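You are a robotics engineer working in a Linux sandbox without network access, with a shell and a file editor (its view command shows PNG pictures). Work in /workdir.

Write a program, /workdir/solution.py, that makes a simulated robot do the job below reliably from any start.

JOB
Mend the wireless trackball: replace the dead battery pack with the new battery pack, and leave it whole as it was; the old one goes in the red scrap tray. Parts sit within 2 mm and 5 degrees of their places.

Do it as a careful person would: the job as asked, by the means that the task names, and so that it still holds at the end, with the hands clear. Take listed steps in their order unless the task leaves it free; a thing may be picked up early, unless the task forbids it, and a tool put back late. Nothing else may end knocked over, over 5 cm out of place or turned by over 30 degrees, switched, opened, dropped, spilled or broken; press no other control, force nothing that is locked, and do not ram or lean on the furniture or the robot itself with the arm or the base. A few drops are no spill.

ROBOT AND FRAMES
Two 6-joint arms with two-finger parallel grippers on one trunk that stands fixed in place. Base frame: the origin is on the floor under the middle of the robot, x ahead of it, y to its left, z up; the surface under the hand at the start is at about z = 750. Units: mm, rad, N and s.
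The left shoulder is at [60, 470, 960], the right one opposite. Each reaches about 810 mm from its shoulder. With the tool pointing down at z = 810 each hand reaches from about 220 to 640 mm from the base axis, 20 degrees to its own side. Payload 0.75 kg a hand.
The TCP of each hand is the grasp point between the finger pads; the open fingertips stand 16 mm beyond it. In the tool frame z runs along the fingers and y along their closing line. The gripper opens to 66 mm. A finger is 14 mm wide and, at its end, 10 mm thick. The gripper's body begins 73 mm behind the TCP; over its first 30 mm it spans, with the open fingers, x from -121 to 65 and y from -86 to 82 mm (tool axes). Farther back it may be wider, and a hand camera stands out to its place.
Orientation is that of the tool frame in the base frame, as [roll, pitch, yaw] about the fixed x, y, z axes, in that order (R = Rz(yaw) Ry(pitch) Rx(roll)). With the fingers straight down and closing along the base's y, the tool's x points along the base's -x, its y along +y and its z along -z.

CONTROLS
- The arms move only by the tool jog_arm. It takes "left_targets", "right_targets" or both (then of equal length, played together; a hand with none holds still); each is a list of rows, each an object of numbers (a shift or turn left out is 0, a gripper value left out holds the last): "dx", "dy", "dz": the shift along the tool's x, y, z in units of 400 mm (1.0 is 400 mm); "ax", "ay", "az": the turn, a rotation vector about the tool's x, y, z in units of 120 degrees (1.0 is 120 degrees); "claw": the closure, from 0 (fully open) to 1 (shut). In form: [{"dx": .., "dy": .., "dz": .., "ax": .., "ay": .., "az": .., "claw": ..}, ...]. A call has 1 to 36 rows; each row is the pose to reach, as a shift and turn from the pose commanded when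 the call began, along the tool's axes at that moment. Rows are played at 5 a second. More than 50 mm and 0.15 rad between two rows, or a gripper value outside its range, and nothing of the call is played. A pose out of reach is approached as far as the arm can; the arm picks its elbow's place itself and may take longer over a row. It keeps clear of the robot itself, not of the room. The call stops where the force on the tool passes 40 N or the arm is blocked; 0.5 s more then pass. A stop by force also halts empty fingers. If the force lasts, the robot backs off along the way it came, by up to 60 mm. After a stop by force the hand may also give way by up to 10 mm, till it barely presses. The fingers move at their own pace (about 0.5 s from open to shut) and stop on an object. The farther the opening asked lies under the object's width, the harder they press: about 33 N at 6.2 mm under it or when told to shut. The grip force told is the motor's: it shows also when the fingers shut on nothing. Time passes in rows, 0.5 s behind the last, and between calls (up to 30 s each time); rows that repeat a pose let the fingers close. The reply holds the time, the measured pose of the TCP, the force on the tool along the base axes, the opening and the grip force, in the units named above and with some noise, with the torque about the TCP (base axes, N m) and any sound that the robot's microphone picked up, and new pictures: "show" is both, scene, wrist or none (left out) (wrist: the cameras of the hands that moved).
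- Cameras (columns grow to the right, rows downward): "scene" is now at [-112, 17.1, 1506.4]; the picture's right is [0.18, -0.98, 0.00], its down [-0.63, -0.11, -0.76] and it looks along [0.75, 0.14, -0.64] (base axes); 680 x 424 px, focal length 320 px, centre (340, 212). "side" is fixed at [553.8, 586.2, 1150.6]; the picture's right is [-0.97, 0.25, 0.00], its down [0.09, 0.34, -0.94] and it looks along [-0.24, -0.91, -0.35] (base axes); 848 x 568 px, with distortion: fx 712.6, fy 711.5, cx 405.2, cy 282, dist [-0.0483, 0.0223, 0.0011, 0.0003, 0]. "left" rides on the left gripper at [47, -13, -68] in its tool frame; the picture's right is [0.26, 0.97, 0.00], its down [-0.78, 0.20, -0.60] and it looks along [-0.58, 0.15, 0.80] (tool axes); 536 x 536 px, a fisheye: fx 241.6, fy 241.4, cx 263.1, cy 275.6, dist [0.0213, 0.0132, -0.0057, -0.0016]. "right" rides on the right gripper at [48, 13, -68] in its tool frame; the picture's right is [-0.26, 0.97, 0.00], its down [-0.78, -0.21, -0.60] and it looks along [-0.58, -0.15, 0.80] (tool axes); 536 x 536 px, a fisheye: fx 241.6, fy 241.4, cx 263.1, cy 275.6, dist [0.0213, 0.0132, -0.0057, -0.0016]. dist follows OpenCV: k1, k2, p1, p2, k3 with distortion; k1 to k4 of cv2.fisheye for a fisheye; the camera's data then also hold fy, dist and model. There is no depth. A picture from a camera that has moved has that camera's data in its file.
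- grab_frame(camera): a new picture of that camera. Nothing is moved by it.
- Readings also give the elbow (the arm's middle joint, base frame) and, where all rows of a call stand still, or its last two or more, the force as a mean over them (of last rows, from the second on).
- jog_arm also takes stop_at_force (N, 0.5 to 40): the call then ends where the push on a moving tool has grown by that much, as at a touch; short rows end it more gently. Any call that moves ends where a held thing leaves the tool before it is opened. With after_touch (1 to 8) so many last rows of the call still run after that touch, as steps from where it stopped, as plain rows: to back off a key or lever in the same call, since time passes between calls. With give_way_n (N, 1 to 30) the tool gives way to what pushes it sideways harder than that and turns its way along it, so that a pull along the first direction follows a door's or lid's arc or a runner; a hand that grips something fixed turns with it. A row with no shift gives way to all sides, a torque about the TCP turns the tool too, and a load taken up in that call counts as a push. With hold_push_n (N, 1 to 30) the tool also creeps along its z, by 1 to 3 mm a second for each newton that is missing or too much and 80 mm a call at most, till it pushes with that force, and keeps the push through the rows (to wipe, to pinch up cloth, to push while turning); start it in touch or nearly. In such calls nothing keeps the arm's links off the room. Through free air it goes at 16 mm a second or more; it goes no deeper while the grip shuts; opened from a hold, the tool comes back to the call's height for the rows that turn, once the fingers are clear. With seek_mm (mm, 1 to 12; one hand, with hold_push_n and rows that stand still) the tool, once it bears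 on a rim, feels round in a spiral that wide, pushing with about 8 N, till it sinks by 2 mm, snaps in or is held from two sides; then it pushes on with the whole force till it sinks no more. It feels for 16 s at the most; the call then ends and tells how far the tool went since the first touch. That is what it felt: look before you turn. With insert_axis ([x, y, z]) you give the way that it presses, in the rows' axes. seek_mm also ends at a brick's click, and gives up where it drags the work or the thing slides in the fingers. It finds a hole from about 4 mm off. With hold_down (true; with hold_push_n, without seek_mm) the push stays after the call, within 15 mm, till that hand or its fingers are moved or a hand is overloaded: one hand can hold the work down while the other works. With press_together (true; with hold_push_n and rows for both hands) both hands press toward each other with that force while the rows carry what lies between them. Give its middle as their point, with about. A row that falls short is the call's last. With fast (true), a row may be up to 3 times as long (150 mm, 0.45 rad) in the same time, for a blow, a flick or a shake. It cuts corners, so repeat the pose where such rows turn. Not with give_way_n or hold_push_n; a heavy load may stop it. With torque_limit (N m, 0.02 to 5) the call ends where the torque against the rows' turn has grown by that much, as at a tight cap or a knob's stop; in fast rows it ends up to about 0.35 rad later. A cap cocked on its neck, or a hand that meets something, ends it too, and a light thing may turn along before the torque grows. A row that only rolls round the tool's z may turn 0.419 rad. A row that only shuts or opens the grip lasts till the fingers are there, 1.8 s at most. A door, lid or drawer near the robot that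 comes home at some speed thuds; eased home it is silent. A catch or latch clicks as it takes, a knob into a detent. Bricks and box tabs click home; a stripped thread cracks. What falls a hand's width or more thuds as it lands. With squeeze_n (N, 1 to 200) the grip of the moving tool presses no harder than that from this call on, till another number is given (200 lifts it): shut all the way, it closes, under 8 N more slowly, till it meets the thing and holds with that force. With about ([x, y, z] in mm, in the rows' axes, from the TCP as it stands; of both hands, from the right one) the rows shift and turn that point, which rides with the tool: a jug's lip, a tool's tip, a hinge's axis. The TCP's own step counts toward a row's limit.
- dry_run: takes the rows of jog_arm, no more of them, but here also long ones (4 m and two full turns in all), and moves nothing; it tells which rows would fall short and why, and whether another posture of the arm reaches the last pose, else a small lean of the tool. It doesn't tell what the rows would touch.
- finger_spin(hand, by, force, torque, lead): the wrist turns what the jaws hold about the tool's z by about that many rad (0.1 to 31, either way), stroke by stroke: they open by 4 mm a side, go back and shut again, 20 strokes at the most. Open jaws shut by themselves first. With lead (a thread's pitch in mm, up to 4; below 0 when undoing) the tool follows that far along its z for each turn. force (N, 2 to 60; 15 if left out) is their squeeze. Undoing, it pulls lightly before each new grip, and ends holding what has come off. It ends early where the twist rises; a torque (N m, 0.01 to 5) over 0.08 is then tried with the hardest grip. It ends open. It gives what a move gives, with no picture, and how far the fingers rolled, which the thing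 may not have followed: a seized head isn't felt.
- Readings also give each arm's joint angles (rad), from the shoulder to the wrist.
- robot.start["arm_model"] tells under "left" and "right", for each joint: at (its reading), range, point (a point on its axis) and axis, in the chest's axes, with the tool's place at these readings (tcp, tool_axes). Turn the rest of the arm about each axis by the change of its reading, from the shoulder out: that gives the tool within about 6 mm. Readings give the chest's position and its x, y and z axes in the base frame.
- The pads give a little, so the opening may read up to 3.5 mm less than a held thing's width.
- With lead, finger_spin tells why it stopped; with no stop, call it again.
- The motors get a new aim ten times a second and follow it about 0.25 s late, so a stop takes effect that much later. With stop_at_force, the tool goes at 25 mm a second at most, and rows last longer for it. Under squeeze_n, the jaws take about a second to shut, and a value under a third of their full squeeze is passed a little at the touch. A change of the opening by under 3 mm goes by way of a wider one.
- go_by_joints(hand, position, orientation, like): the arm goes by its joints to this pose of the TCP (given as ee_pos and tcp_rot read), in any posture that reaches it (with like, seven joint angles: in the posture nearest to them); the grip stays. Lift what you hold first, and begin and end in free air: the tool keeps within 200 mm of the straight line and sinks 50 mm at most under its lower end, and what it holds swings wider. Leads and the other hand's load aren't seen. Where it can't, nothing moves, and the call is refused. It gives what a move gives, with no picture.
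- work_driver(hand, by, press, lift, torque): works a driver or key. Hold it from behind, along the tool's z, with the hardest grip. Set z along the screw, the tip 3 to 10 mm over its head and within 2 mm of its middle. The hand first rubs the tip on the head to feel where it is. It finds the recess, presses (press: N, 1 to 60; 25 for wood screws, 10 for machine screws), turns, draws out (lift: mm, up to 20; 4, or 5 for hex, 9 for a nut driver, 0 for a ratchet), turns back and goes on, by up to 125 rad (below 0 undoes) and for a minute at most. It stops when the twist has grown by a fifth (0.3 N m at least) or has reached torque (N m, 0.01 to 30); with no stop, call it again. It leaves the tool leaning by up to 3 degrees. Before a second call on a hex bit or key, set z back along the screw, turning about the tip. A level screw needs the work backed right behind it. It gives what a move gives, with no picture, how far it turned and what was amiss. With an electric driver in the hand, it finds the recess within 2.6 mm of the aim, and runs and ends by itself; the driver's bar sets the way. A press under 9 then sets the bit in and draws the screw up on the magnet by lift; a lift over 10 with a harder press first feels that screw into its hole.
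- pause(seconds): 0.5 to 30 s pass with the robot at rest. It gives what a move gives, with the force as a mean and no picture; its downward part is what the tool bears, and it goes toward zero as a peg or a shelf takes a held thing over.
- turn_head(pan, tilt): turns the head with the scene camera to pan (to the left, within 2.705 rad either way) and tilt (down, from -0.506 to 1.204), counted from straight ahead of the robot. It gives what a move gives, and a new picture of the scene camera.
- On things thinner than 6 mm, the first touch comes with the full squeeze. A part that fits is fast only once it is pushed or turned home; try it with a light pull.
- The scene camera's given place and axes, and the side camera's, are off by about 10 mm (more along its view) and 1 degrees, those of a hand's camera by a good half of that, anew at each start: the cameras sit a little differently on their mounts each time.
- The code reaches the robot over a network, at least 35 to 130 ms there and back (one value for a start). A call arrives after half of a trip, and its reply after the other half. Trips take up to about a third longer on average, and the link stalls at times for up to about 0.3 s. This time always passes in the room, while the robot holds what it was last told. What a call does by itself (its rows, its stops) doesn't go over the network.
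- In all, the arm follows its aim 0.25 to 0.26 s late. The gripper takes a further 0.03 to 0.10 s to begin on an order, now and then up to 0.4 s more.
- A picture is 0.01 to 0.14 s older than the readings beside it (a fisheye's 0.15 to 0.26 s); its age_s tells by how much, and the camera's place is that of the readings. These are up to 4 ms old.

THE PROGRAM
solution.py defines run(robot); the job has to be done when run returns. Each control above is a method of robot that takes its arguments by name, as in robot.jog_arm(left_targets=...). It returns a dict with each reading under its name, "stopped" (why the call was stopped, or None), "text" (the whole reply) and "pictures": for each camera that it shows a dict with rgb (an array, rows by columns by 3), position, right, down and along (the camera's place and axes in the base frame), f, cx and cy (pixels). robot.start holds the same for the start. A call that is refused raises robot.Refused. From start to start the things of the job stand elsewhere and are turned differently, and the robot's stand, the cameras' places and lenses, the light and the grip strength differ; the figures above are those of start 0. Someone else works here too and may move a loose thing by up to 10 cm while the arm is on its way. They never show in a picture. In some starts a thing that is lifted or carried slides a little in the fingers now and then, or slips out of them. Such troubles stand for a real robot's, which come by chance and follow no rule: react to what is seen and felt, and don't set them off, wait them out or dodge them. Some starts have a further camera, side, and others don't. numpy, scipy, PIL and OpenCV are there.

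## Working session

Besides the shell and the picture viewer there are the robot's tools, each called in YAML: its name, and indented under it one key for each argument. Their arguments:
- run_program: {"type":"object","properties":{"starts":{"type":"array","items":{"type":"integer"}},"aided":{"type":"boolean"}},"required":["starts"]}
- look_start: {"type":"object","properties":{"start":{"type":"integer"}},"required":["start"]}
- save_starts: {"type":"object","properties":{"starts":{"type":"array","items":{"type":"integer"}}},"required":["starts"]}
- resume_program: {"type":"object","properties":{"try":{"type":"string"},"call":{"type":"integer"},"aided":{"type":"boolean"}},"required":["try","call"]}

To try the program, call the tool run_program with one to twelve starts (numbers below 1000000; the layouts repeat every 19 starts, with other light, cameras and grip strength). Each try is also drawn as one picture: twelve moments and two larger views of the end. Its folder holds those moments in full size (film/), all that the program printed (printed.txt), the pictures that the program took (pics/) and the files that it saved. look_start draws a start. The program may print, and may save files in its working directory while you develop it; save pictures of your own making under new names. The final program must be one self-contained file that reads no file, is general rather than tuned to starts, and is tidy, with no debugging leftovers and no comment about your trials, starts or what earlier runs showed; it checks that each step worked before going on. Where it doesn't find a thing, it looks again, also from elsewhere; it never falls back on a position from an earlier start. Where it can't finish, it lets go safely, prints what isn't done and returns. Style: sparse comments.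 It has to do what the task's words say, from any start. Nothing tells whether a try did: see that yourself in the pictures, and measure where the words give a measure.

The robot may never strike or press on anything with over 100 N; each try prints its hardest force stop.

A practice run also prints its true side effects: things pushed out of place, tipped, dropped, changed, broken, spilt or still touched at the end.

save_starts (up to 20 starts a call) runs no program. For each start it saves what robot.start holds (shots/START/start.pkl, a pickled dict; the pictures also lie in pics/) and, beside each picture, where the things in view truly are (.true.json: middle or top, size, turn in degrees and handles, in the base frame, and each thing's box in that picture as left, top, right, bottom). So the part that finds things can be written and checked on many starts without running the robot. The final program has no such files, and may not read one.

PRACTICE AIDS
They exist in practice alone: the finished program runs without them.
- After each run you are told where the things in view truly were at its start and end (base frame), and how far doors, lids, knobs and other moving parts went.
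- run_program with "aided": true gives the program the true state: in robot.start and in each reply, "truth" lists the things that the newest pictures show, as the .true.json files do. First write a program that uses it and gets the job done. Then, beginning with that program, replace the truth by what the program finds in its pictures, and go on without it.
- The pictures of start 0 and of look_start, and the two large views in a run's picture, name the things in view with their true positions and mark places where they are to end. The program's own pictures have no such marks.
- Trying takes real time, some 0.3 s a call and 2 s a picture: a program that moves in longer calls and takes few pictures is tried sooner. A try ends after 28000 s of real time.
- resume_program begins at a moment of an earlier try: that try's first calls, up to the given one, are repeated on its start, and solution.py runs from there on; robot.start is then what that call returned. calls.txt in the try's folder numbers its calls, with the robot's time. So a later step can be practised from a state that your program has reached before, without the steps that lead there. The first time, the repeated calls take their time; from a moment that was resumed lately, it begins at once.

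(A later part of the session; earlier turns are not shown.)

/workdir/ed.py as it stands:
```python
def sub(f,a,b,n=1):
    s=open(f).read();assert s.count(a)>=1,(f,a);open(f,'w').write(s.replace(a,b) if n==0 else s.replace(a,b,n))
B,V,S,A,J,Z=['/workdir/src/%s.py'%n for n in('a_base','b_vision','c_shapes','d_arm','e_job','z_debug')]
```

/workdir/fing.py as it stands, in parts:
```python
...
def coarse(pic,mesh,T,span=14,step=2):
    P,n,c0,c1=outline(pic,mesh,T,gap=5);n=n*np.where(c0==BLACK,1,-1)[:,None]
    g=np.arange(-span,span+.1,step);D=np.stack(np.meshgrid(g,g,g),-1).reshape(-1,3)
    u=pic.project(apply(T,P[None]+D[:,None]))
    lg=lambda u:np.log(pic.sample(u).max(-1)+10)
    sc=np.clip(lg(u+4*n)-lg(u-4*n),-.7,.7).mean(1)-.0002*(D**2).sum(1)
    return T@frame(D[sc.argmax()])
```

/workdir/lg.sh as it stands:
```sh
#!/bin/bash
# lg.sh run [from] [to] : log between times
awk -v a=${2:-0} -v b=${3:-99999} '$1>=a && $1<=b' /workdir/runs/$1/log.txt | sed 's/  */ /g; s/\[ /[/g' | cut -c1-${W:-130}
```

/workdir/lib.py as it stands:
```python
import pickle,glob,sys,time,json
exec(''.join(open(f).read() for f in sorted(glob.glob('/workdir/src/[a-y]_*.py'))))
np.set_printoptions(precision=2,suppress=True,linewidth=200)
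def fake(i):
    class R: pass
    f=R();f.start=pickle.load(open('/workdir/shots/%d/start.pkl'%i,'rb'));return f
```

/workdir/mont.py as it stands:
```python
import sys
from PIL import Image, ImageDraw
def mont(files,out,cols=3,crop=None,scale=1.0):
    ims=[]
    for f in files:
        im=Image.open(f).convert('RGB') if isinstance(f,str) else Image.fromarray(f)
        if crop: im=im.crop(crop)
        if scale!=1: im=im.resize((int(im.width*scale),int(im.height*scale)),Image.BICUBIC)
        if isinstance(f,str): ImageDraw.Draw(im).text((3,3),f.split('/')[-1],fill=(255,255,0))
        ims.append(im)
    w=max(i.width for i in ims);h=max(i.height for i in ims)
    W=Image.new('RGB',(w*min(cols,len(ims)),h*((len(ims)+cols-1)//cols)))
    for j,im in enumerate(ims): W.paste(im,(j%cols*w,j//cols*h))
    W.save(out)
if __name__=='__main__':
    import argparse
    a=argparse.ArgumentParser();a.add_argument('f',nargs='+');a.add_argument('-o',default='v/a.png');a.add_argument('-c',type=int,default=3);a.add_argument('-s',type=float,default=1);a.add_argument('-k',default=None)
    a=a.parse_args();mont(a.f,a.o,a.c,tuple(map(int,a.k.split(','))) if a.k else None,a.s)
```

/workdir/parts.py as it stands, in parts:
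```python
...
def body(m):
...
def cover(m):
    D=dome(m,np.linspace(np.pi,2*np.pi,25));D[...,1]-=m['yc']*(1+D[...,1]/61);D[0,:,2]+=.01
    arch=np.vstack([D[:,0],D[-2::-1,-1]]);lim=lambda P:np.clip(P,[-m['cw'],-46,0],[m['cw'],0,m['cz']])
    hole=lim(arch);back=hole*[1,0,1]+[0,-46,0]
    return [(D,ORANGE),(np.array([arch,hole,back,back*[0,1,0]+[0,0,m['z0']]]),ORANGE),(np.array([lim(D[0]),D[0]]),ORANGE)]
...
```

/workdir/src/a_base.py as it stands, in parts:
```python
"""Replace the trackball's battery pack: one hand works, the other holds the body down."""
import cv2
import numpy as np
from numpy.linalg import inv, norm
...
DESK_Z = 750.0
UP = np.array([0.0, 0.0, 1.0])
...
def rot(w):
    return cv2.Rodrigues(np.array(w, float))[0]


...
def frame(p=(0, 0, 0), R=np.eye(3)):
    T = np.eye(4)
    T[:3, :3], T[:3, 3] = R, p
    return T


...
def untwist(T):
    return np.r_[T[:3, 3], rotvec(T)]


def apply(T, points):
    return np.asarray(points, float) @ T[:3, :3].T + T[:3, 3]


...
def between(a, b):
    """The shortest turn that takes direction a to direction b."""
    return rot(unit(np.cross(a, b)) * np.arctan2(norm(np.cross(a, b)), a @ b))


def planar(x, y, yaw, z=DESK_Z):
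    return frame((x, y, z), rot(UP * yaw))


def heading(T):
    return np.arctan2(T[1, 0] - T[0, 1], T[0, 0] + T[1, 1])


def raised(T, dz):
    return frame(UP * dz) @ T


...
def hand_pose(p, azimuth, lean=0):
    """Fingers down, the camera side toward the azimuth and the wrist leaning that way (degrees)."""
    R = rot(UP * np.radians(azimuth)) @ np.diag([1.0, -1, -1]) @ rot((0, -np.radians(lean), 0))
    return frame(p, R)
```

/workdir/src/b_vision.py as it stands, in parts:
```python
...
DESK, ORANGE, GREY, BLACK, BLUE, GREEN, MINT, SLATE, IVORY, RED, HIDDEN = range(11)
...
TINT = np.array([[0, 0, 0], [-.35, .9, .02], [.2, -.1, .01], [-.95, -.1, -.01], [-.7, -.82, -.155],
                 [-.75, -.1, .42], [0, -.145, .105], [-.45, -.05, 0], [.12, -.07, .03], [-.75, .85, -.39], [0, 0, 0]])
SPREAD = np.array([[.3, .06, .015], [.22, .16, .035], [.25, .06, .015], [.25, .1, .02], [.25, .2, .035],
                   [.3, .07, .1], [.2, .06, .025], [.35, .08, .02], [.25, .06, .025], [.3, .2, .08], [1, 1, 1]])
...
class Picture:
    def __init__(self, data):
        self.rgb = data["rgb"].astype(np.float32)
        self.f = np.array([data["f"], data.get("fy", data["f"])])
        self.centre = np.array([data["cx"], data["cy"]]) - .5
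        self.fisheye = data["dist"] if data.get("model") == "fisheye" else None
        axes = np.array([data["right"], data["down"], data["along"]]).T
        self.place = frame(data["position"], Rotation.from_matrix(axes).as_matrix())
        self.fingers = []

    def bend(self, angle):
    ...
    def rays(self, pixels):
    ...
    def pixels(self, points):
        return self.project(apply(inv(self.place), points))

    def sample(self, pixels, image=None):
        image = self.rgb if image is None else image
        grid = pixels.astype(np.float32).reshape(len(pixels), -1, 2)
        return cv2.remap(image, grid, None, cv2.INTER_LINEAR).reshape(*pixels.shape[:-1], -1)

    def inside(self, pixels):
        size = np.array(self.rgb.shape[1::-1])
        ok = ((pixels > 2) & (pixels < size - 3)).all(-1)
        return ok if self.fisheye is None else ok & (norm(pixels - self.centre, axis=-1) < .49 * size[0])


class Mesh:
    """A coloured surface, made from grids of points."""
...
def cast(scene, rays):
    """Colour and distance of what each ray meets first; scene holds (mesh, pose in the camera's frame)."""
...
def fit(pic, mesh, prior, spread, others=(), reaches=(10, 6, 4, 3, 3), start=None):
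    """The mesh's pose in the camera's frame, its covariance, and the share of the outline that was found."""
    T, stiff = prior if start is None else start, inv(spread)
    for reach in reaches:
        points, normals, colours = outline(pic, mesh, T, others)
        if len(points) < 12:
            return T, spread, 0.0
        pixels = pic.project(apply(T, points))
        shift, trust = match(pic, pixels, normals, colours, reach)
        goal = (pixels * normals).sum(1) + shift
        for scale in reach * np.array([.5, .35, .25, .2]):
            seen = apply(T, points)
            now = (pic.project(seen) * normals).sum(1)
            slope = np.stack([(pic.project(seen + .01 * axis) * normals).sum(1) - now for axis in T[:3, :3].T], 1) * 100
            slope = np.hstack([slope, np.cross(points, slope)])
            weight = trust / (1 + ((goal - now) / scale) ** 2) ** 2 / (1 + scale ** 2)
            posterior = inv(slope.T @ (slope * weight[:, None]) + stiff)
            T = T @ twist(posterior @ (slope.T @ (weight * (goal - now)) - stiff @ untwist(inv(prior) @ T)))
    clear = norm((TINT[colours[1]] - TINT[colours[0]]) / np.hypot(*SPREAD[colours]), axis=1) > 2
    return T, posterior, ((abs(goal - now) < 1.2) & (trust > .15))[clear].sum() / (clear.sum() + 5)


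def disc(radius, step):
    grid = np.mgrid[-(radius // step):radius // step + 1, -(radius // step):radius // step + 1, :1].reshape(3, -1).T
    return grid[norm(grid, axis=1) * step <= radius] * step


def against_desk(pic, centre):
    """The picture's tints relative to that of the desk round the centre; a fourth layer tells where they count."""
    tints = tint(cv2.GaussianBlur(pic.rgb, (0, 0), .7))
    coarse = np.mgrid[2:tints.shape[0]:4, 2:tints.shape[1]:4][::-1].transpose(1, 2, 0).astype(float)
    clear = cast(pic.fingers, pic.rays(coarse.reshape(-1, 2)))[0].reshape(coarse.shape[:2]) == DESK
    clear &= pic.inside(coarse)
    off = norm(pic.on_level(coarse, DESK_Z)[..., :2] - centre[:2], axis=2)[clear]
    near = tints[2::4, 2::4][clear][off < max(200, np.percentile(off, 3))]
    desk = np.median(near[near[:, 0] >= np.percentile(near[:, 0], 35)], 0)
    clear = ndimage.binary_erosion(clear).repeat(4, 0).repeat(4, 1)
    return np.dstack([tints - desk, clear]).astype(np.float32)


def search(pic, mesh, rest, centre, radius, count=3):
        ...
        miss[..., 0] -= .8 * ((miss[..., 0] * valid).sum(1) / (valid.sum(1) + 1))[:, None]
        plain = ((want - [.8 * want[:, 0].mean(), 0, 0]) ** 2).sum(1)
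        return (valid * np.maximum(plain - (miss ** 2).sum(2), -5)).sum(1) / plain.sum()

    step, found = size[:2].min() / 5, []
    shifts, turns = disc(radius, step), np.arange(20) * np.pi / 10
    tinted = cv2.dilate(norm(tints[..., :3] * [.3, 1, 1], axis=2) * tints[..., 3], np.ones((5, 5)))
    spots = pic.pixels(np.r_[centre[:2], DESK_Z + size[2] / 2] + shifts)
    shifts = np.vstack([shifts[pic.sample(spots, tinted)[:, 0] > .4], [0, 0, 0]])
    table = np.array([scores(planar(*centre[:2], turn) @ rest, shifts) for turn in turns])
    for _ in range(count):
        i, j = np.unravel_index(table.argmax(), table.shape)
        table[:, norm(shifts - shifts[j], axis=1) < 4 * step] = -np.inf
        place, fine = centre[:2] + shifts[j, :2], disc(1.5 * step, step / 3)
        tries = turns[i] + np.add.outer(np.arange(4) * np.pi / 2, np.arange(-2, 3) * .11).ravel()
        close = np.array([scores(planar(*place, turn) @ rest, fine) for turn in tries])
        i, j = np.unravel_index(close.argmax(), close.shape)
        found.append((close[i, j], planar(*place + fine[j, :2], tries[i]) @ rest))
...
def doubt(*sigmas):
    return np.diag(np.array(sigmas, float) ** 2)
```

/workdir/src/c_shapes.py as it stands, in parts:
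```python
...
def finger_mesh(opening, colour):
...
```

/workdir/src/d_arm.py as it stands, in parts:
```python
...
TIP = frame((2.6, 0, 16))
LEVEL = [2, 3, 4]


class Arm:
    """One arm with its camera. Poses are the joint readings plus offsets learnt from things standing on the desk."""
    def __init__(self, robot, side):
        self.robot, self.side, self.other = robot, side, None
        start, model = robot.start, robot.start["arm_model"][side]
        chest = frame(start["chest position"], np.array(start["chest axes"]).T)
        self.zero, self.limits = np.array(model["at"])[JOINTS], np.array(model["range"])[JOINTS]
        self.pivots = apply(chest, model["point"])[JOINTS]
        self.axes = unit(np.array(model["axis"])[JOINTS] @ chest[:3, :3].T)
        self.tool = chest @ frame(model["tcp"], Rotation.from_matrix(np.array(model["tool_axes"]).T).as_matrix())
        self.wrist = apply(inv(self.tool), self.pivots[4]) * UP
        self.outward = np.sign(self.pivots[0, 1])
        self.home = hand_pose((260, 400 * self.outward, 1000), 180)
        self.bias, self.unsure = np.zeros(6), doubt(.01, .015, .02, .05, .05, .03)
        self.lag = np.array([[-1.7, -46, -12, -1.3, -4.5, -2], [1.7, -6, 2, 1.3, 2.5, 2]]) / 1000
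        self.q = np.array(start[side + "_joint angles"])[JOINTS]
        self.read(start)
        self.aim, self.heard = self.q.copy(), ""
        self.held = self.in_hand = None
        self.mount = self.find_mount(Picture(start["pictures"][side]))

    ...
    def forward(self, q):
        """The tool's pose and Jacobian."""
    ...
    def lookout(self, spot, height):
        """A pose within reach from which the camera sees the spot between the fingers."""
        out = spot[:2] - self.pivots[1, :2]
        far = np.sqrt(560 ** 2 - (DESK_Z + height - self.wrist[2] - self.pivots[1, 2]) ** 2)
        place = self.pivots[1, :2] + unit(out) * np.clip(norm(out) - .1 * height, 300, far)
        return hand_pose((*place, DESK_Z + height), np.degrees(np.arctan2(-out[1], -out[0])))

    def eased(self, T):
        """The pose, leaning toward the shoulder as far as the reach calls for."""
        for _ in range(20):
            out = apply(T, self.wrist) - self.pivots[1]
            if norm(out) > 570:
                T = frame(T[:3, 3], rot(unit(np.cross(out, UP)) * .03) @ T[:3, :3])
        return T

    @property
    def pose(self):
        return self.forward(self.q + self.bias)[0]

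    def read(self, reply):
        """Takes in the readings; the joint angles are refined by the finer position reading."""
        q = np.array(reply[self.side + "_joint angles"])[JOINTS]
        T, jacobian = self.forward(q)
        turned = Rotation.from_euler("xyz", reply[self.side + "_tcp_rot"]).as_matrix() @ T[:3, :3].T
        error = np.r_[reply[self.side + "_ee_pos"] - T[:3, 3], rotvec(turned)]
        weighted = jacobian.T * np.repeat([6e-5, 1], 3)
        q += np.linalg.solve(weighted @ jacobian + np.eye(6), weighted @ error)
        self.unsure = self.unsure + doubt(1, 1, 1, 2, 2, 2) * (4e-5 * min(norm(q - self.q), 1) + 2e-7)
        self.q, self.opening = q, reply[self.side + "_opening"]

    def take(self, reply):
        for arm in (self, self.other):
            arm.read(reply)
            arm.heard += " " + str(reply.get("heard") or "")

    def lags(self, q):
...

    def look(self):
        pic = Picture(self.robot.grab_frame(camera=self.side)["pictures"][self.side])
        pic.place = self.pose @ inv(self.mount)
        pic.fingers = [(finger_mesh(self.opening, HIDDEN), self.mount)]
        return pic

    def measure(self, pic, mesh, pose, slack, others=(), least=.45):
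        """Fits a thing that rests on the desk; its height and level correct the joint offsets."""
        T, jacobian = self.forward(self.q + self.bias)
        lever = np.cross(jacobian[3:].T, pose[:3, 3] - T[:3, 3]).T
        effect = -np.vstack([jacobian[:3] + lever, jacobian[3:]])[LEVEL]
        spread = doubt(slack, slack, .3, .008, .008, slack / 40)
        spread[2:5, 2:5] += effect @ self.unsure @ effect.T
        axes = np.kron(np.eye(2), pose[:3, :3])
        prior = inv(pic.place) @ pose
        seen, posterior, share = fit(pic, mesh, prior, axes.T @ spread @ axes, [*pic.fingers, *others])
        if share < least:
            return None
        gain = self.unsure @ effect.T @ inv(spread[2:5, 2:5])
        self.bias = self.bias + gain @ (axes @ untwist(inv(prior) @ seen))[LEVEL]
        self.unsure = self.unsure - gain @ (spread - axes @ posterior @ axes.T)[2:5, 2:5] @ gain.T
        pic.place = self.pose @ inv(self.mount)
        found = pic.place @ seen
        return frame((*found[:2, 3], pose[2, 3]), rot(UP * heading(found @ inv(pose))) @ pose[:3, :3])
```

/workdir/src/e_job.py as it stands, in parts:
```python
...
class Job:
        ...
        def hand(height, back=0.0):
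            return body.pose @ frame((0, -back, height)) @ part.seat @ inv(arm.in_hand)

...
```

View /workdir/v/a.png

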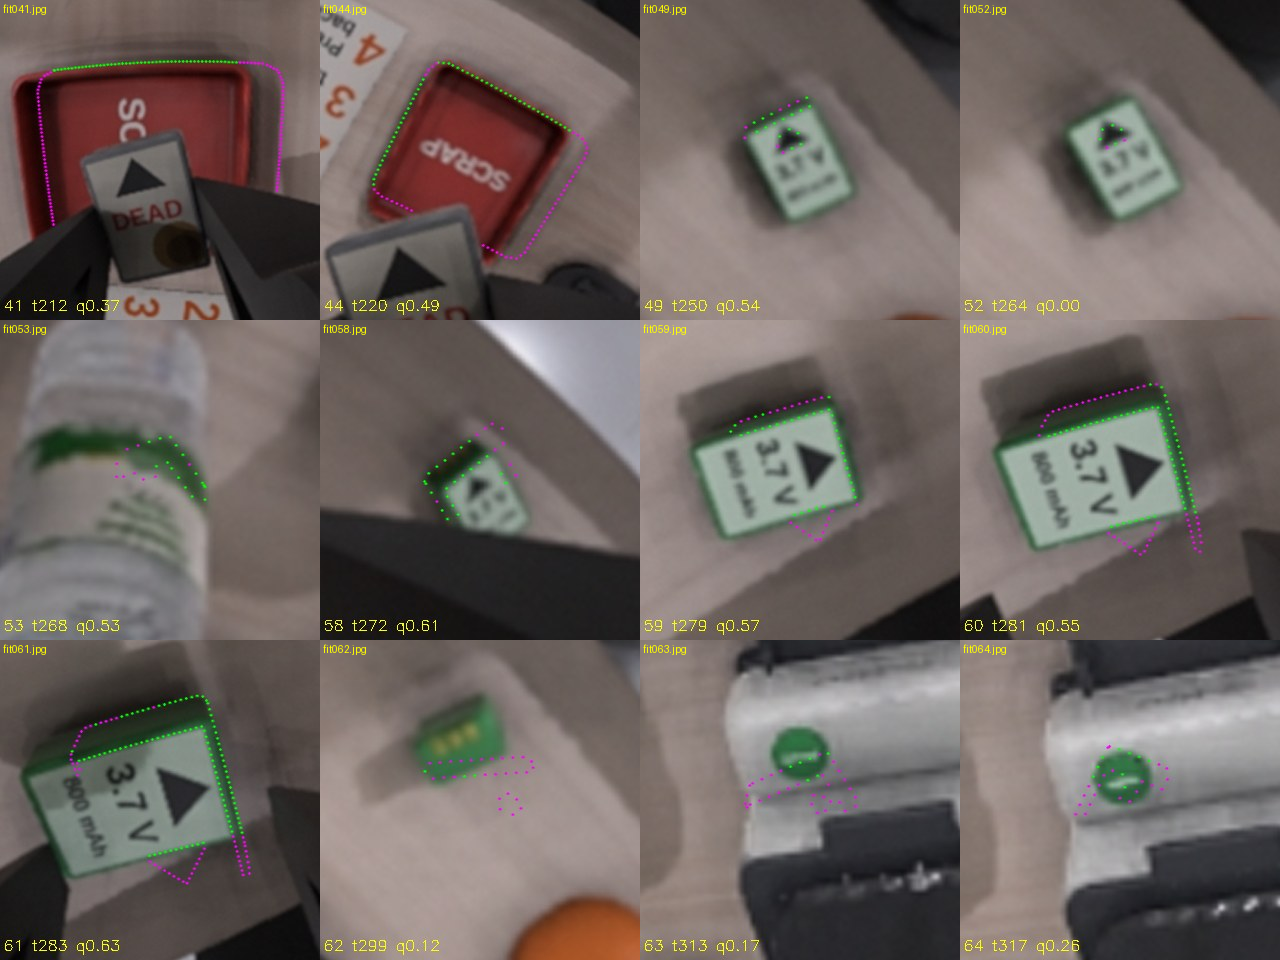

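```bash
cd /workdir && W=115 ./lg.sh 027_start3 228 243; echo; W=115 ./lg.sh 027_start16 250 263 ; echo; W=115 ./lg.sh 027_start6 207 226; echo;  W=115 ./lg.sh 027_start7 246 256; echo; W=115 ./lg.sh 027_start17 288 299
```

```text
 228.2 move r [260.7 -398.4 1000.5] err [0.7 1.6 0.5] [0.4 -0.3 0.3] Fz 1.0 op 66.4 
 230.9 move l [382.1 160.9 998.8] err [-0.7 -0.4 -1.2] [0. 0.4 0. ] Fz -3.0 op 66.0 
 230.9 search [401. 144.] 80 ['0.64 (398,158) 175', '0.38 (401,146) -90'] 0.5s
 230.9 measure l [399.8 157. ] 171.0 q 0.74 #40 bias [0 15 -8 -53 -34 -48]
 230.9 == pick new pack left
 234.1 move l [396.9 151.9 871.1] err [-2.1 0.2 0.8] [0. 0.1 0.3] Fz 1.0 op 66.0 
 234.1 measure l [408.7 151.6] 168.9 q 0.80 #41 bias [0 14 -17 -59 -52 -38]
 236.1 move l [407.4 148.7 814. ] err [-0.2 2.4 -1.3] [0.3 0.1 -0.2] Fz 1.0 op 37.1 
 236.1 measure l None q 0.00 #42 bias [0 14 -17 -59 -52 -38]
 236.1 search [409. 152.] 45 ['0.42 (399,104) -85', '0.11 (385,112) 41'] 0.5s
 236.1 measure l None q 0.57 #43 bias [0 14 -17 -59 -52 -38]
 236.1 ** TROUBLE the new pack is not where it was
 236.1 == recover
 238.2 grip l (45.1,) 45.4 [407.5 148.7 813.9]
 240.2 move l [405.8 148.8 876.6] err [-1.7 0.1 -3.4] [0.4 0.6 -0. ] Fz -4.0 op 45.4 
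 240.2 == install new pack
 240.2 == locate new pack

 251.5 move l [311.4 37.6 1000.5] err [-0.9 -0.2 0.5] [-0.1 0.3 0.2] Fz -3.0 op 66.0 
 251.5 search [325. 16.] 140 ['0.62 (312,-6) 59', '0.32 (318,-14) 157'] 0.9s
 251.5 measure l [313.3 -6.5] 59.4 q 0.67 #43 bias [0 -10 9 44 -8 13]
 254.6 move l [313.7 -5.5 869. ] err [-0.7 1.6 -1.9] [0.4 -0. -0.1] Fz 2.0 op 66.0 
 254.6 measure l [315.9 1.4] 57.9 q 0.89 #44 bias [0 -5 13 32 -1 10]
 257.1 move l [314.8 -0.4 814.2] err [-2.1 -1.2 -1.7] [0.1 0.2 -0.1] Fz 2.0 op 37.3 
 257.1 measure l None q 0.00 #45 bias [0 -5 13 32 -1 10]
 257.1 search [316. 1.] 45 ['0.14 (364,-3) -162', '0.12 (361,-21) 139'] 0.5s
 257.1 ** TROUBLE the new pack is not where it was
 257.1 == recover
 259.4 grip l (45.3,) 45.3 [315.2 -1.3 813.7]
 261.4 move l [314.7 -1.3 879. ] err [-0.5 -0. -1. ] [-0.2 0.1 -0.2] Fz -4.0 op 45.3 
 261.4 == install new pack
 261.4 == locate new pack

 210.0 move l [348.3 -71.2 846.5] err [-0.7 0.1 -1.5] [0.1 -0.1 0.3] Fz -0.0 op 22.7 
 210.0 feel [-0.1 0.2 0.8] [-179.6 -10. 89.6] q 0.87 #34
 210.0 measure l None q 0.28 #35 bias [0 -3 5 -18 9 -12]
 210.0 search [349. -76.] 130 ['0.56 (326,-93) 72', '0.19 (383,-76) 102'] 0.4s
 210.0 measure l [323.4 -83.1] 66.9 q 0.66 #36 bias [0 -4 5 -17 11 -11]
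 212.8 move l [324. -77.3 802.7] err [0.5 0.6 0.8] [-0. 0.2 -0. ] Fz 2.0 op 22.7 
 212.8 measure l [322.8 -83.3] 67.0 q 0.59 #37 bias [0 -2 5 -16 12 -10]
 212.8 feel [-0. -0.2 1. ] [-179.5 -7.5 89.8] q 0.86 #38
 215.1 move l [322.7 -80.1 778. ] err [-0.1 -1.7 -0.7] [-0.4 0.2 -0.1] Fz 2.0 op 23.0 push 0
 217.8 grip l (33.2,) 33.2 [323.1 -80.7 778.3]
 219.6 move l [321.2 -79.5 827.3] err [-1.9 1.2 2.3] [-0.1 0.2 -0.1] Fz -2.0 op 33.2 
 225.2 move l [292.9 -22.9 879.4] err [-1.8 1.3 -0.6] [0. 0.2 0. ] Fz -1.0 op 65.7 
 225.2 measure l None q 0.42 #39 bias [0 -2 5 -16 12 -10]
 225.2 search [323. -83.] 45 ['0.79 (334,-78) 156', '0.54 (311,-95) 77'] 0.7s
 225.2 measure l [339.4 -85.4] 157.5 q 0.95 #40 bias [0 -7 -1 -29 7 5]
 225.2 ** TROUBLE the scrap tray is not where it was
 225.2 == recover
 225.2 == scrap_dead_pack
 225.2 == locate scrap tray

 246.5 move l [366. -50.2 835.2] err [0.8 0.3 -0.8] [0.2 0.1 0. ] Fz 0.0 op 23.4 
 246.5 feel [-0.1 -3.5 -1.2] [179.9 12.2 89.9] q 0.86 #46
 246.5 measure l None q 0.19 #47 bias [0 13 -15 -83 -48 -6]
 246.5 search [364. -24.] 130 ['0.64 (383,-24) 12', '0.36 (395,30) 149'] 0.6s
 246.5 measure l [375.3 -20.2] 4.3 q 0.81 #48 bias [0 12 -11 -77 -29 -3]
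 249.1 move l [377.5 -46. 820.9] err [0.4 0.8 0.4] [-0. 0. -0.2] Fz 2.0 op 23.4 
 249.1 measure l [374.8 -18.5] 4.4 q 0.73 #49 bias [0 12 -11 -77 -25 -1]
 249.1 feel [-0.1 -3.9 -1.8] [179.8 12.3 89.6] q 0.88 #50
 251.3 move l [377.4 -46. 799.1] err [0.6 -0.5 1.2] [0.1 0.1 0.2] Fz 3.0 op 23.4 
 251.3 measure l [374. -18.9] 4.4 q 0.63 #51 bias [0 12 -11 -73 -25 -1]
 251.3 feel [-0.1 -4.4 -2.3] [179.9 12.4 89.3] q 0.89 #52
 253.5 move l [376.5 -47.2 787.8] err [0.6 -0.9 1.4] [0. -0.2 0.2] Fz 2.0 op 23.4 
 253.5 measure l [374.2 -18.9] 4.6 q 0.58 #53 bias [0 13 -11 -72 -26 0]
 253.5 feel [-0.2 -4.8 -2.3] [-179.7 13.6 89.5] q 0.84 #54
 255.3 move l [374.3 -46. 782.3] err [-2.1 0.4 -4.1] [0.3 -0.1 -0.5] Fz -3.0 op 23.4 
 255.3 measure l None q 0.43 #55 bias [0 13 -11 -72 -26 0]
 255.3 search [374. -19.] 45 ['0.59 (397,16) 102', '0.58 (367,-19) -5'] 0.5s
 255.3 measure l None q 0.43 #56 bias [0 13 -11 -72 -26 0]
 255.3 measure l None q 0.44 #57 bias [0 13 -11 -72 -26 0]
 255.3 ** TROUBLE the trackball is not where it was
 255.3 == recover
 255.3 == install new pack

 289.6 move r [415.5 -36.7 785.2] err [1.1 -1.3 -0.2] [-0.2 0.1 0.1] Fz 2.0 op 23.0 
 289.6 measure r [411.8 -13.1] 4.5 q 0.90 #63 bias [0 10 -15 6 21 13]
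 289.6 feel [0.2 1.1 -2.8] [-179.6 11.5 -90.2] q 0.91 #64
 291.4 move r [414.4 -38.4 781.9] err [0.7 -1.7 -4. ] [-0.2 0.1 -0.3] Fz -4.0 op 23.0 
 291.4 measure r [411.9 -13.7] 5.1 q 0.81 #65 bias [0 10 -15 5 22 12]
 291.4 feel [-0.1 -0.1 -1.7] [-179.9 10.1 -90.4] q 0.82 #66
 293.9 !! [('heard', 'snap')] None [415.1 -36.7 780.1] 22.9
 293.9 move r [415.1 -36.7 780.1] err [1.2 1.3 0.1] [0.2 -0. -0.2] Fz 11.0 op 22.9 push 12
 294.9 !! [('heard', 'pop')] None [415.2 -36.5 780.3] 22.9
 296.5 grip r (33.2,) 33.0 [415.2 -36.4 780.8]
 298.1 move r [416. -36.3 827.1] err [0.8 0.2 2.1] [0.1 -0.3 -0. ] Fz -5.0 op 33.0 
 298.1 measure r [412. -11.5] 4.8 q 0.85 #67 bias [0 10 -13 10 20 12]
 298.1 on_body [-0. 0.8 -0.1] [1.3 -0.2 0.3] q 0.93 #68
 298.1 == install cover
 298.1 == locate cover
```

```bash
cd /workdir && python3 mont.py runs/027_start7/fit0{48,49,51,53,55}.jpg runs/026_start18/fit0{51,52,56}.jpg runs/027_start6/fit0{35,36,37,40}.jpg -c 4 -s 1; W=110 ./lg.sh 027_start16 356 430 | grep -v "move\|search" | head -30
```

```text
 356.4 measure l [335.9 110.3] -178.1 q 0.90 #81 bias [0 -1 -1 26 1 9]
 356.4 on_body [0.3 -0.1 -0.7] [0.1 1.6 0.8] q 0.95 #82
 356.4 == put_back
 356.4 == survey left
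 356.4 == locate trackball left
 364.4 measure l [335.7 108.7] -177.4 q 0.94 #83 bias [0 0 3 29 -2 9]
 367.6 measure l [333.8 109. ] -177.8 q 0.96 #84 bias [0 -2 3 32 2 6]
 374.6 == slide left
 379.5 measure l [334.8 107.8] -178.0 q 0.97 #85 bias [0 -3 3 31 -3 7]
 381.7 measure l [334.3 108.1] -178.0 q 0.97 #86 bias [0 -2 3 33 -1 6]
 384.0 measure l [334.8 107.7] -178.1 q 0.91 #87 bias [0 -3 3 30 -4 7]
 390.9 grip l (0, 12) 56.1 [332.7 98.6 769.8]
 400.3 grip l (66,) 65.9 [311.3 110. 770. ]
 402.2 measure l [308.4 103.5] -39.1 q 0.98 #88 bias [0 -3 3 20 -7 6]
 402.2 == survey left
 402.2 == locate trackball left
 408.5 measure l [308.1 100.7] -39.0 q 0.93 #89 bias [0 -3 2 27 -3 6]
 411.6 measure l [304.7 101.1] -38.8 q 0.82 #90 bias [0 -3 2 35 1 5]
 418.6 == leave
```

View /workdir/v/a.png

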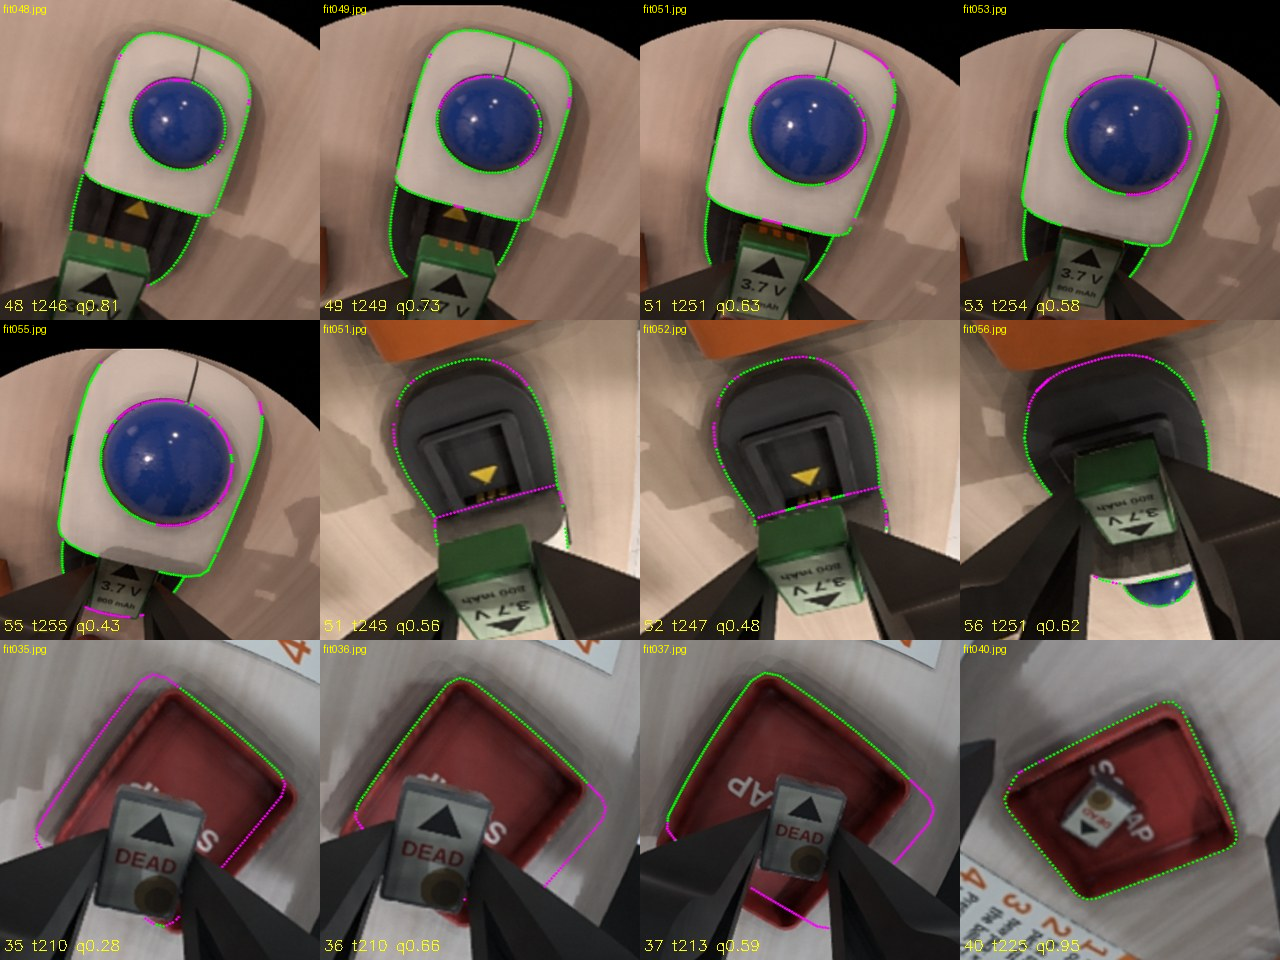

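```bash
cd /workdir && cp -r src src_v1 && python3 - <<'E'
from ed import *
sub(V,"        self.fingers = []\n","        self.scene = []\n")
sub(V,"""    clear = norm((TINT[colours[1]] - TINT[colours[0]]) / np.hypot(*SPREAD[colours]), axis=1) > 2
    return T, posterior, ((abs(goal - now) < 1.2) & (trust > .15))[clear].sum() / (clear.sum() + 5)
""","""    clear = np.minimum(norm((TINT[colours[1]] - TINT[colours[0]]) / np.hypot(*SPREAD[colours]), axis=1) / 2, 1)
    found = (abs(goal - now) < .9 + 100 / norm(seen, axis=1)) & (trust > .15)
    return T, posterior, clear[found].sum() / (clear.sum() + 5)
""")
sub(V,'''    """The picture's tints relative to that of the desk round the centre; a fourth layer tells where they count."""
''','''    """The picture's tints relative to the desk's, known things painted out; a fourth layer tells where they count."""
''')
sub(V,"""    clear = cast(pic.fingers, pic.rays(coarse.reshape(-1, 2)))[0].reshape(coarse.shape[:2]) == DESK
    clear &= pic.inside(coarse)
""","""    known = cast(pic.scene, pic.rays(coarse.reshape(-1, 2)))[0].reshape(coarse.shape[:2])
    clear = (known != HIDDEN) & pic.inside(coarse)
""")
sub(V,"""    desk = np.median(near[near[:, 0] >= np.percentile(near[:, 0], 35)], 0)
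    clear = ndimage.binary_erosion(clear).repeat(4, 0).repeat(4, 1)
    return np.dstack([tints - desk, clear]).astype(np.float32)
""","""    tints -= np.median(near[near[:, 0] >= np.percentile(near[:, 0], 35)], 0)
    for colour in set(known.ravel()) - {DESK, HIDDEN}:
        miss = np.clip(tints - TINT[colour], [-.3, -9, -9], 9) / SPREAD[colour]
        tints[ndimage.binary_dilation(known == colour).repeat(4, 0).repeat(4, 1) & (norm(miss, axis=2) < 3)] = 0
    return np.dstack([tints, ndimage.binary_erosion(clear).repeat(4, 0).repeat(4, 1)]).astype(np.float32)
""")
sub(V,"""    shifts = np.vstack([shifts[pic.sample(spots, tinted)[:, 0] > .4], [0, 0, 0]])
""","""    shifts = np.vstack([shifts[pic.sample(spots, tinted)[:, 0] > (.2 if SLATE in mesh.colours else .4)], [0, 0, 0]])
""")
s=open(A).read()
i=s.index("    def look(self):")
s=s[:i]+'''    def look(self):
        pic = Picture(self.robot.grab_frame(camera=self.side)["pictures"][self.side])
        pic.place = self.pose @ inv(self.mount)
        pic.scene = [(finger_mesh(self.opening, HIDDEN), self.mount)]
        if self.held:
            pic.scene.append((self.held.blank, self.mount @ self.in_hand))
        return pic

    def gauge(self, pic, mesh, pose, slack, perched=False):
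        """Fits a thing near the pose. If it rests on the desk, its height and level tell of the joint offsets."""
        T, jacobian = self.forward(self.q + self.bias)
        lever = np.cross(jacobian[3:].T, pose[:3, 3] - T[:3, 3]).T
        effect = -np.vstack([jacobian[:3] + lever, jacobian[3:]])[LEVEL]
        spread = doubt(slack, slack, *((slack, slack / 30, slack / 30) if perched else (.3, .008, .008)), slack / 40)
        spread[2:5, 2:5] += effect @ self.unsure @ effect.T
        axes = np.kron(np.eye(2), pose[:3, :3])
        prior = inv(pic.place) @ pose
        seen, posterior, share = fit(pic, mesh, prior, axes.T @ spread @ axes, pic.scene)
        gain = self.unsure @ effect.T @ inv(spread[2:5, 2:5]) * (not perched)
        bias = self.bias + gain @ (axes @ untwist(inv(prior) @ seen))[LEVEL]
        unsure = self.unsure - gain @ (spread - axes @ posterior @ axes.T)[2:5, 2:5] @ gain.T
        found = self.forward(self.q + bias)[0] @ inv(self.mount) @ seen
        if not perched:
            found = frame((*found[:2, 3], pose[2, 3]), rot(UP * heading(found @ inv(pose))) @ pose[:3, :3])
        return Sighting(share, found, perched, bias, unsure)


'''
s=s.replace("LEVEL = [2, 3, 4]\n",'LEVEL = [2, 3, 4]\nSighting = namedtuple("Sighting", "share pose perched bias unsure")\n')
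s=s.replace('''        self.aim, self.heard = self.q.copy(), ""
''','''        self.aim, self.clicks = self.q.copy(), 0
''')
s=s.replace('''        for arm in (self, self.other):
            arm.read(reply)
            arm.heard += " " + str(reply.get("heard") or "")
''','''        heard = str(reply.get("heard"))
        self.clicks += heard.count("snap") - heard.count("pop")
        self.read(reply)
        self.other.read(reply)
''')
s=s.replace('''        """A pose within reach from which the camera sees the spot between the fingers."""''','''        """A pose within reach from which the camera sees the spot past the fingers and what they hold."""''')
s=s.replace("np.clip(norm(out) - .1 * height, 300, far)","np.clip(norm(out) - (0 if self.held else .25 * height), 300, far)")
s=s.replace('''    def read(self, reply):''','''    @property
    def grasp(self):
        return inv(self.in_hand)

    def read(self, reply):''')
open(A,'w').write(s)
sub(B,"import cv2\n","from collections import namedtuple\n\nimport cv2\n")
E
cat > src/e_things.py <<'E'
# ---------------------------------------------------------------- things and free room

CELLS = np.moveaxis(np.mgrid[120:800:5, -500:500:5, DESK_Z:DESK_Z + 1][..., 0], 0, -1)
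GRIPPER = np.array([(x, y, -90) for x in (-20, 20) for y in (-80, -40, 40, 80)]
                   + [(60, 0, -88), (-90, 0, -125), (-125, 0, -125), (0, 0, -170), (0, 0, -210)])
LEANS = -30, 50


class Thing:
    """widths: the grip's reading across x and y; tip: where the fingertips go; tumbles: other ways to lie (degrees)."""

    def __init__(self, name, grids, widths=(), tip=(0, 0, 0), seat=None, tumbles=()):
        self.name, self.grids, self.widths, self.tip, self.seat = name, grids, widths, np.array(tip), seat
        self.mesh, self.blank = Mesh(*grids), Mesh(*[(grid, HIDDEN) for grid, _ in grids])
        turns = [frame(R=rot(np.radians(turn))) for turn in [(0, 0, 0), *tumbles]]
        self.rests = [raised(T, -self.lowest(T) - DESK_Z) for T in turns]
        self.pose, self.fallen, self.perched = None, False, False

    def lowest(self, pose):
        return apply(pose, self.mesh.points)[:, 2].min() - DESK_Z

    def width(self, grasp):
        return self.widths[abs(grasp[:len(self.widths), 1]).argmax()]

    def grasp(self, azimuth, lean):
        """The hand's pose in the upright thing's frame, closing across its width."""
        return hand_pose(self.tip + UP * 3 * abs(np.sin(np.radians(lean))), azimuth, lean) @ inv(TIP)

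    def grasps(self, forward=30, azimuths=(90, 270)):
        return [self.grasp(azimuth, lean if azimuth == 90 else -lean)
                for azimuth in azimuths for lean in range(-30, forward + 1, 5)]

    def grasps_as_it_lies(self, pose):
        """Grasps across every pair of sides that stands near upright."""
        tip = apply(pose, self.tip) if len(self.widths) == 1 else pose[:3, 3] - UP * 1.5
        lines = [sign * line for line in pose[:3, :len(self.widths)].T for sign in (1, -1) if abs(line[2]) < .72]
        hands = [(line, hand_pose(0, np.degrees(np.arctan2(line[0], -line[1])), lean))
                 for line in lines for lean in range(-30, 31, 15)]
        return [inv(pose) @ frame(tip, between(hand[:3, 1], line) @ hand[:3, :3]) @ inv(TIP) for line, hand in hands]

    def landing(self, grasp):
        """The most upright rest that a hand with this grasp can set the thing down in, and the pose to let go at."""
        options = []
        for rest in self.rests:
            up = rest[2, :3] @ grasp[:3, :3]
            lean = np.degrees(np.arctan2(-up[0], -up[2]))
            short = lean - np.clip(lean, *LEANS)
            if abs(up[1]) < .5:
                release = frame(rest[:3, 3], (rest @ grasp)[:3, :3] @ rot((0, np.radians(short), 0)) @ grasp[:3, :3].T)
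                options.append((rest[2, 2] - (abs(short) > 18) * abs(short) / 5, rest, release))
        return max(options, key=lambda option: option[0])[1:]


def is_red(tints):
    return (tints[..., 1] > .4) & (tints[..., 2] < -.17)


def arrow_is_ahead(pic, pose):
    """Whether a pack's arrow lies where the pose has it, and not at the other end."""
    patch = disc(2, 1) + [0, 8.4, 7]
    ahead, behind = (np.median(pic.sample(pic.pixels(apply(pose, patch * [1, s, 1])))) for s in (1, -1))
    return ahead < behind


class Chart:
    """Where the desk is bare, and where something tall may stand."""

    def __init__(self, pictures, body, cover):
        votes = views = 0
        low = norm((CELLS - cover[:3, 3])[..., :2], axis=2) < 70
        for pic in pictures:
            tints = pic.sample(pic.pixels(CELLS), against_desk(pic, body[:3, 3]))
            seen = (tints[..., 3] > .5) & (norm(CELLS - pic.place[:3, 3], axis=2) < 560)
            desk = (abs(tints[..., :3] + [.18, 0, 0]) < [.53, .11, .04]).all(2) & seen
            patches = ndimage.label(ndimage.binary_opening(desk, np.ones((3, 3))))[0]
            votes = votes + ((patches > 0) & (np.bincount(patches.ravel())[patches] > 400))
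            views, low = views + seen, low | (is_red(tints) & seen)
        beside = self.beside(body)
        bare = (votes > views * np.where(beside < 50, 0, .4)) | (beside < 8)
        patches = ndimage.label(ndimage.binary_opening(bare, np.ones((4, 4))))[0]
        bare = patches == patches.flat[beside.argmin()]
        tall = ndimage.binary_opening(np.maximum.accumulate(bare) & ~bare & ~low, np.ones((9, 9)))
        self.to_things, self.to_tall = (5 * ndimage.distance_transform_edt(free) for free in (bare, ~tall))

    @staticmethod
    def beside(body):
        """Each cell's distance from the trackball."""
        local = abs(apply(inv(body), CELLS))
        return np.hypot(np.maximum(local[..., 0] - 10, 0), np.maximum(local[..., 1] - 42, 0)) - 19

    @staticmethod
    def at(grid, points):
        return ndimage.map_coordinates(grid, ((points - CELLS[0, 0])[:, :2] / 5).T, order=1)

    def room(self, thing, pose, body=None):
        """The least gap round the thing and the fingers beside it."""
        fingers = thing.tip + np.outer([-1, 1], [thing.widths[0] / 2 + 10, 0, 0])
        points = apply(pose, np.vstack([thing.mesh.points[::7], fingers]))
        gap = self.at(self.to_things, points).min()
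        return gap if body is None else min(gap, self.at(body, points).min())

    def track(self, thing, goal):
        """The least gap and the corner poses of the freest way to slide the thing to the goal."""
        here, ways = thing.pose, []
        shift, turn = goal[:2, 3] - here[:2, 3], heading(goal @ inv(here))

        def stage(shifted, turned):
            return planar(*here[:2, 3] + shifted * shift, heading(here) + turned * turn)

        for corner in np.array([(.5, .5), (1, 0), (0, 1), (.6, .1), (.4, .9)]):
            shares = np.vstack([np.linspace(0, corner, 8)[1:], np.linspace(corner, 1, 8)])
            ways.append((min(self.room(thing, stage(*share)) for share in shares), [stage(*corner), goal]))
        return max(ways, key=lambda way: min(way[0], 25))

    def crowding(self, hand):
        points = apply(hand, GRIPPER)
        return np.clip(1 - self.at(self.to_tall, points[points[:, 2] < DESK_Z + 250]) / 50, 0, 1).sum() / 2


E
git init -q 2>/dev/null; rm -rf .git; rm src/e_job.py; python3 mont.py runs/027_start16/chart*.png -c 4 -s 1.5; grep "station\|measure" runs/027_start16/log.txt | head -5 | cut -c1-100
```

```text
  13.3    measure r [ 319.5 -110.2] 11.5 q 0.78 #3 bias [  0 -12 -14 -24   1   0]
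  21.8    measure l [376.3 116.6] -39.4 q 0.92 #4 bias [ 0 -1  0 30 15  0]
  25.1    measure l [376.5 115.2] -39.2 q 0.85 #5 bias [ 0 -3  0 33 20  0]
  32.3 station left [336.5 115.2 750. ] [  0.   0. 180.] False
  38.7    measure l [379.  114.9] -39.1 q 0.97 #6 bias [ 0 -1  0 33 10  2]
```

View /workdir/v/a.png

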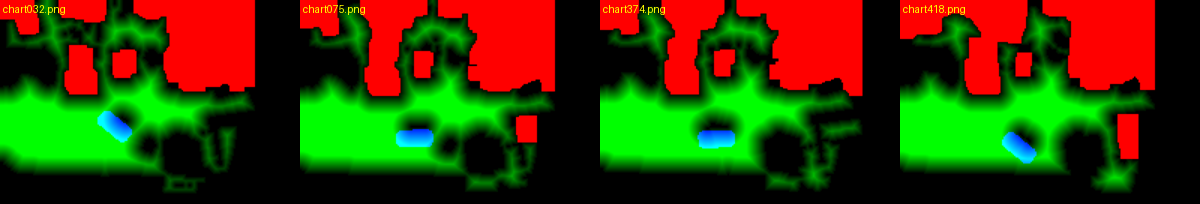

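```bash
cd /workdir && cat > looks.py <<'E'
from lib import *
from PIL import Image
def looks(run):
    d='/workdir/runs/%s/'%run;L=pickle.load(open(d+'looks.pkl','rb'))
    calls=[l.split() for l in open(d+'calls.txt') if 'grab_frame' in l]
    calls=calls[len(calls)-len(L):]
    for l,c in zip(L,calls): l['file']=d+'pics/%03d_%s'%(int(c[0]),l['side'])
    return L
def load(l):
    j=json.load(open(l['file']+'.json'));j['rgb']=np.array(Image.open(l['file']+'.png').convert('RGB'))
    pic=Picture(j);pic.place=l['place'];pic.scene=[(finger_mesh(l['opening'],HIDDEN),l['mount'])];return pic
def arm_at(l,start):
    A=Arm(fake(start%19),l['side']);A.q,A.bias,A.mount=l['q'],l['bias'].copy(),l['mount'];A.unsure=doubt(.005,.006,.008,.012,.012,.012);return A
E
python3 - <<'E'
import os;os.chdir('/workdir')
from looks import *
L=[l for l in looks('027_start16') if 366<l['t']<375]
print([l['file'] for l in L]);os.system('python3 mont.py %s -c 4 -s .65'%' '.join(l['file']+'.png' for l in L))
E
```

```text
['/workdir/runs/027_start16/pics/214_left', '/workdir/runs/027_start16/pics/216_left', '/workdir/runs/027_start16/pics/218_left', '/workdir/runs/027_start16/pics/220_left']Traceback (most recent call last):
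  File "/workdir/mont.py", line 18, in <module>
    a=a.parse_args();mont(a.f,a.o,a.c,tuple(map(int,a.k.split(','))) if a.k else None,a.s)
                     ~~~~^^^^^^^^^^^^^^^^^^^^^^^^^^^^^^^^^^^^^^^^^^^^^^^^^^^^^^^^^^^^^^^^^
  File "/workdir/mont.py", line 6, in mont
    im=Image.open(f).convert('RGB') if isinstance(f,str) else Image.fromarray(f)
       ~~~~~~~~~~^^^
    fp = builtins.open(filename, "rb")
FileNotFoundError: [Errno 2] No such file or directory: '/workdir/runs/027_start16/pics/214_left.png'
```

View /workdir/v/a.png

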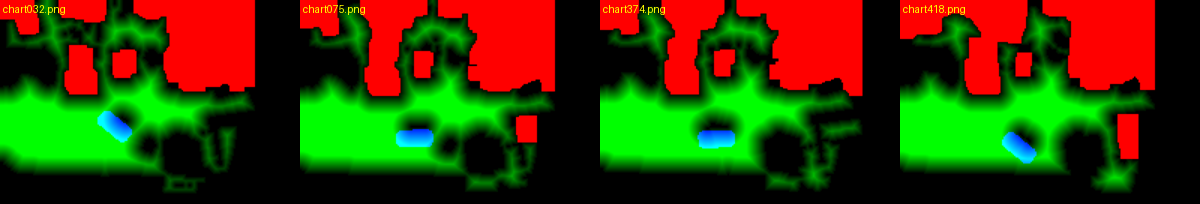

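```bash
cd /workdir && ls runs/027_start16/pics/*.png | wc -l; ls runs/027_start16/pics/*.png | tail -3; ls runs/027_start16/*.jpg | wc -l; grep -c grab_frame runs/027_start16/calls.txt; python3 - <<'E'
import os;os.chdir('/workdir')
from looks import *
L=[l for l in looks('027_start16') if 66<l['t']<76]
print([(l['file'][-9:],os.path.exists(l['file']+'.png')) for l in L]);os.system('python3 mont.py %s -c 4 -s .65'%' '.join(l['file']+'.png' for l in L))
E
```

```text
94
runs/027_start16/pics/279_left.png
runs/027_start16/pics/281_left.png
runs/027_start16/pics/283_left.png
90
86
[('/039_left', False), ('/041_left', True), ('/043_left', False), ('/045_left', True)]Traceback (most recent call last):
  File "/workdir/mont.py", line 18, in <module>
    a=a.parse_args();mont(a.f,a.o,a.c,tuple(map(int,a.k.split(','))) if a.k else None,a.s)
                     ~~~~^^^^^^^^^^^^^^^^^^^^^^^^^^^^^^^^^^^^^^^^^^^^^^^^^^^^^^^^^^^^^^^^^
  File "/workdir/mont.py", line 6, in mont
    im=Image.open(f).convert('RGB') if isinstance(f,str) else Image.fromarray(f)
       ~~~~~~~~~~^^^
    fp = builtins.open(filename, "rb")
FileNotFoundError: [Errno 2] No such file or directory: '/workdir/runs/027_start16/pics/039_left.png'
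```

View /workdir/v/a.png

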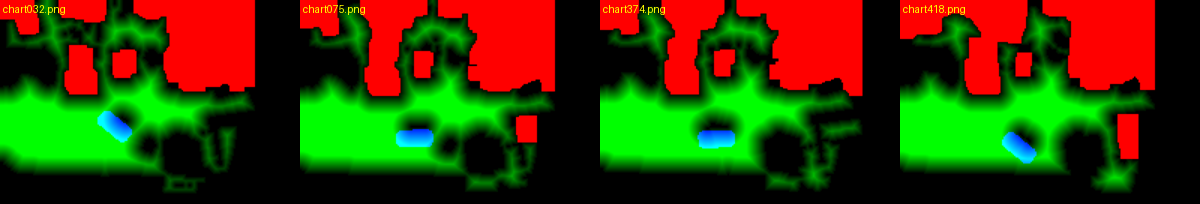

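```bash
cd /workdir && python3 - <<'E'
from ed import *
sub('looks.py',"""    calls=[l.split() for l in open(d+'calls.txt') if 'grab_frame' in l]
    calls=calls[len(calls)-len(L):]
    for l,c in zip(L,calls): l['file']=d+'pics/%03d_%s'%(int(c[0]),l['side'])
""","""    F=sorted((f for f in glob.glob(d+'pics/*.png') if f.endswith(('left.png','right.png'))),key=lambda f:int(f.split('/')[-1].split('_')[0]))
    for l,f in zip(L,F[len(F)-len(L):]): l['file']=f[:-4];assert f.endswith(l['side']+'.png')
""")
E
python3 - <<'E'
import os;os.chdir('/workdir')
from looks import *
L=[l for l in looks('027_start16') if 366<l['t']<375]
os.system('python3 mont.py %s -c 4 -s .65'%' '.join(l['file']+'.png' for l in L))
E
```

```text
(no output)
```

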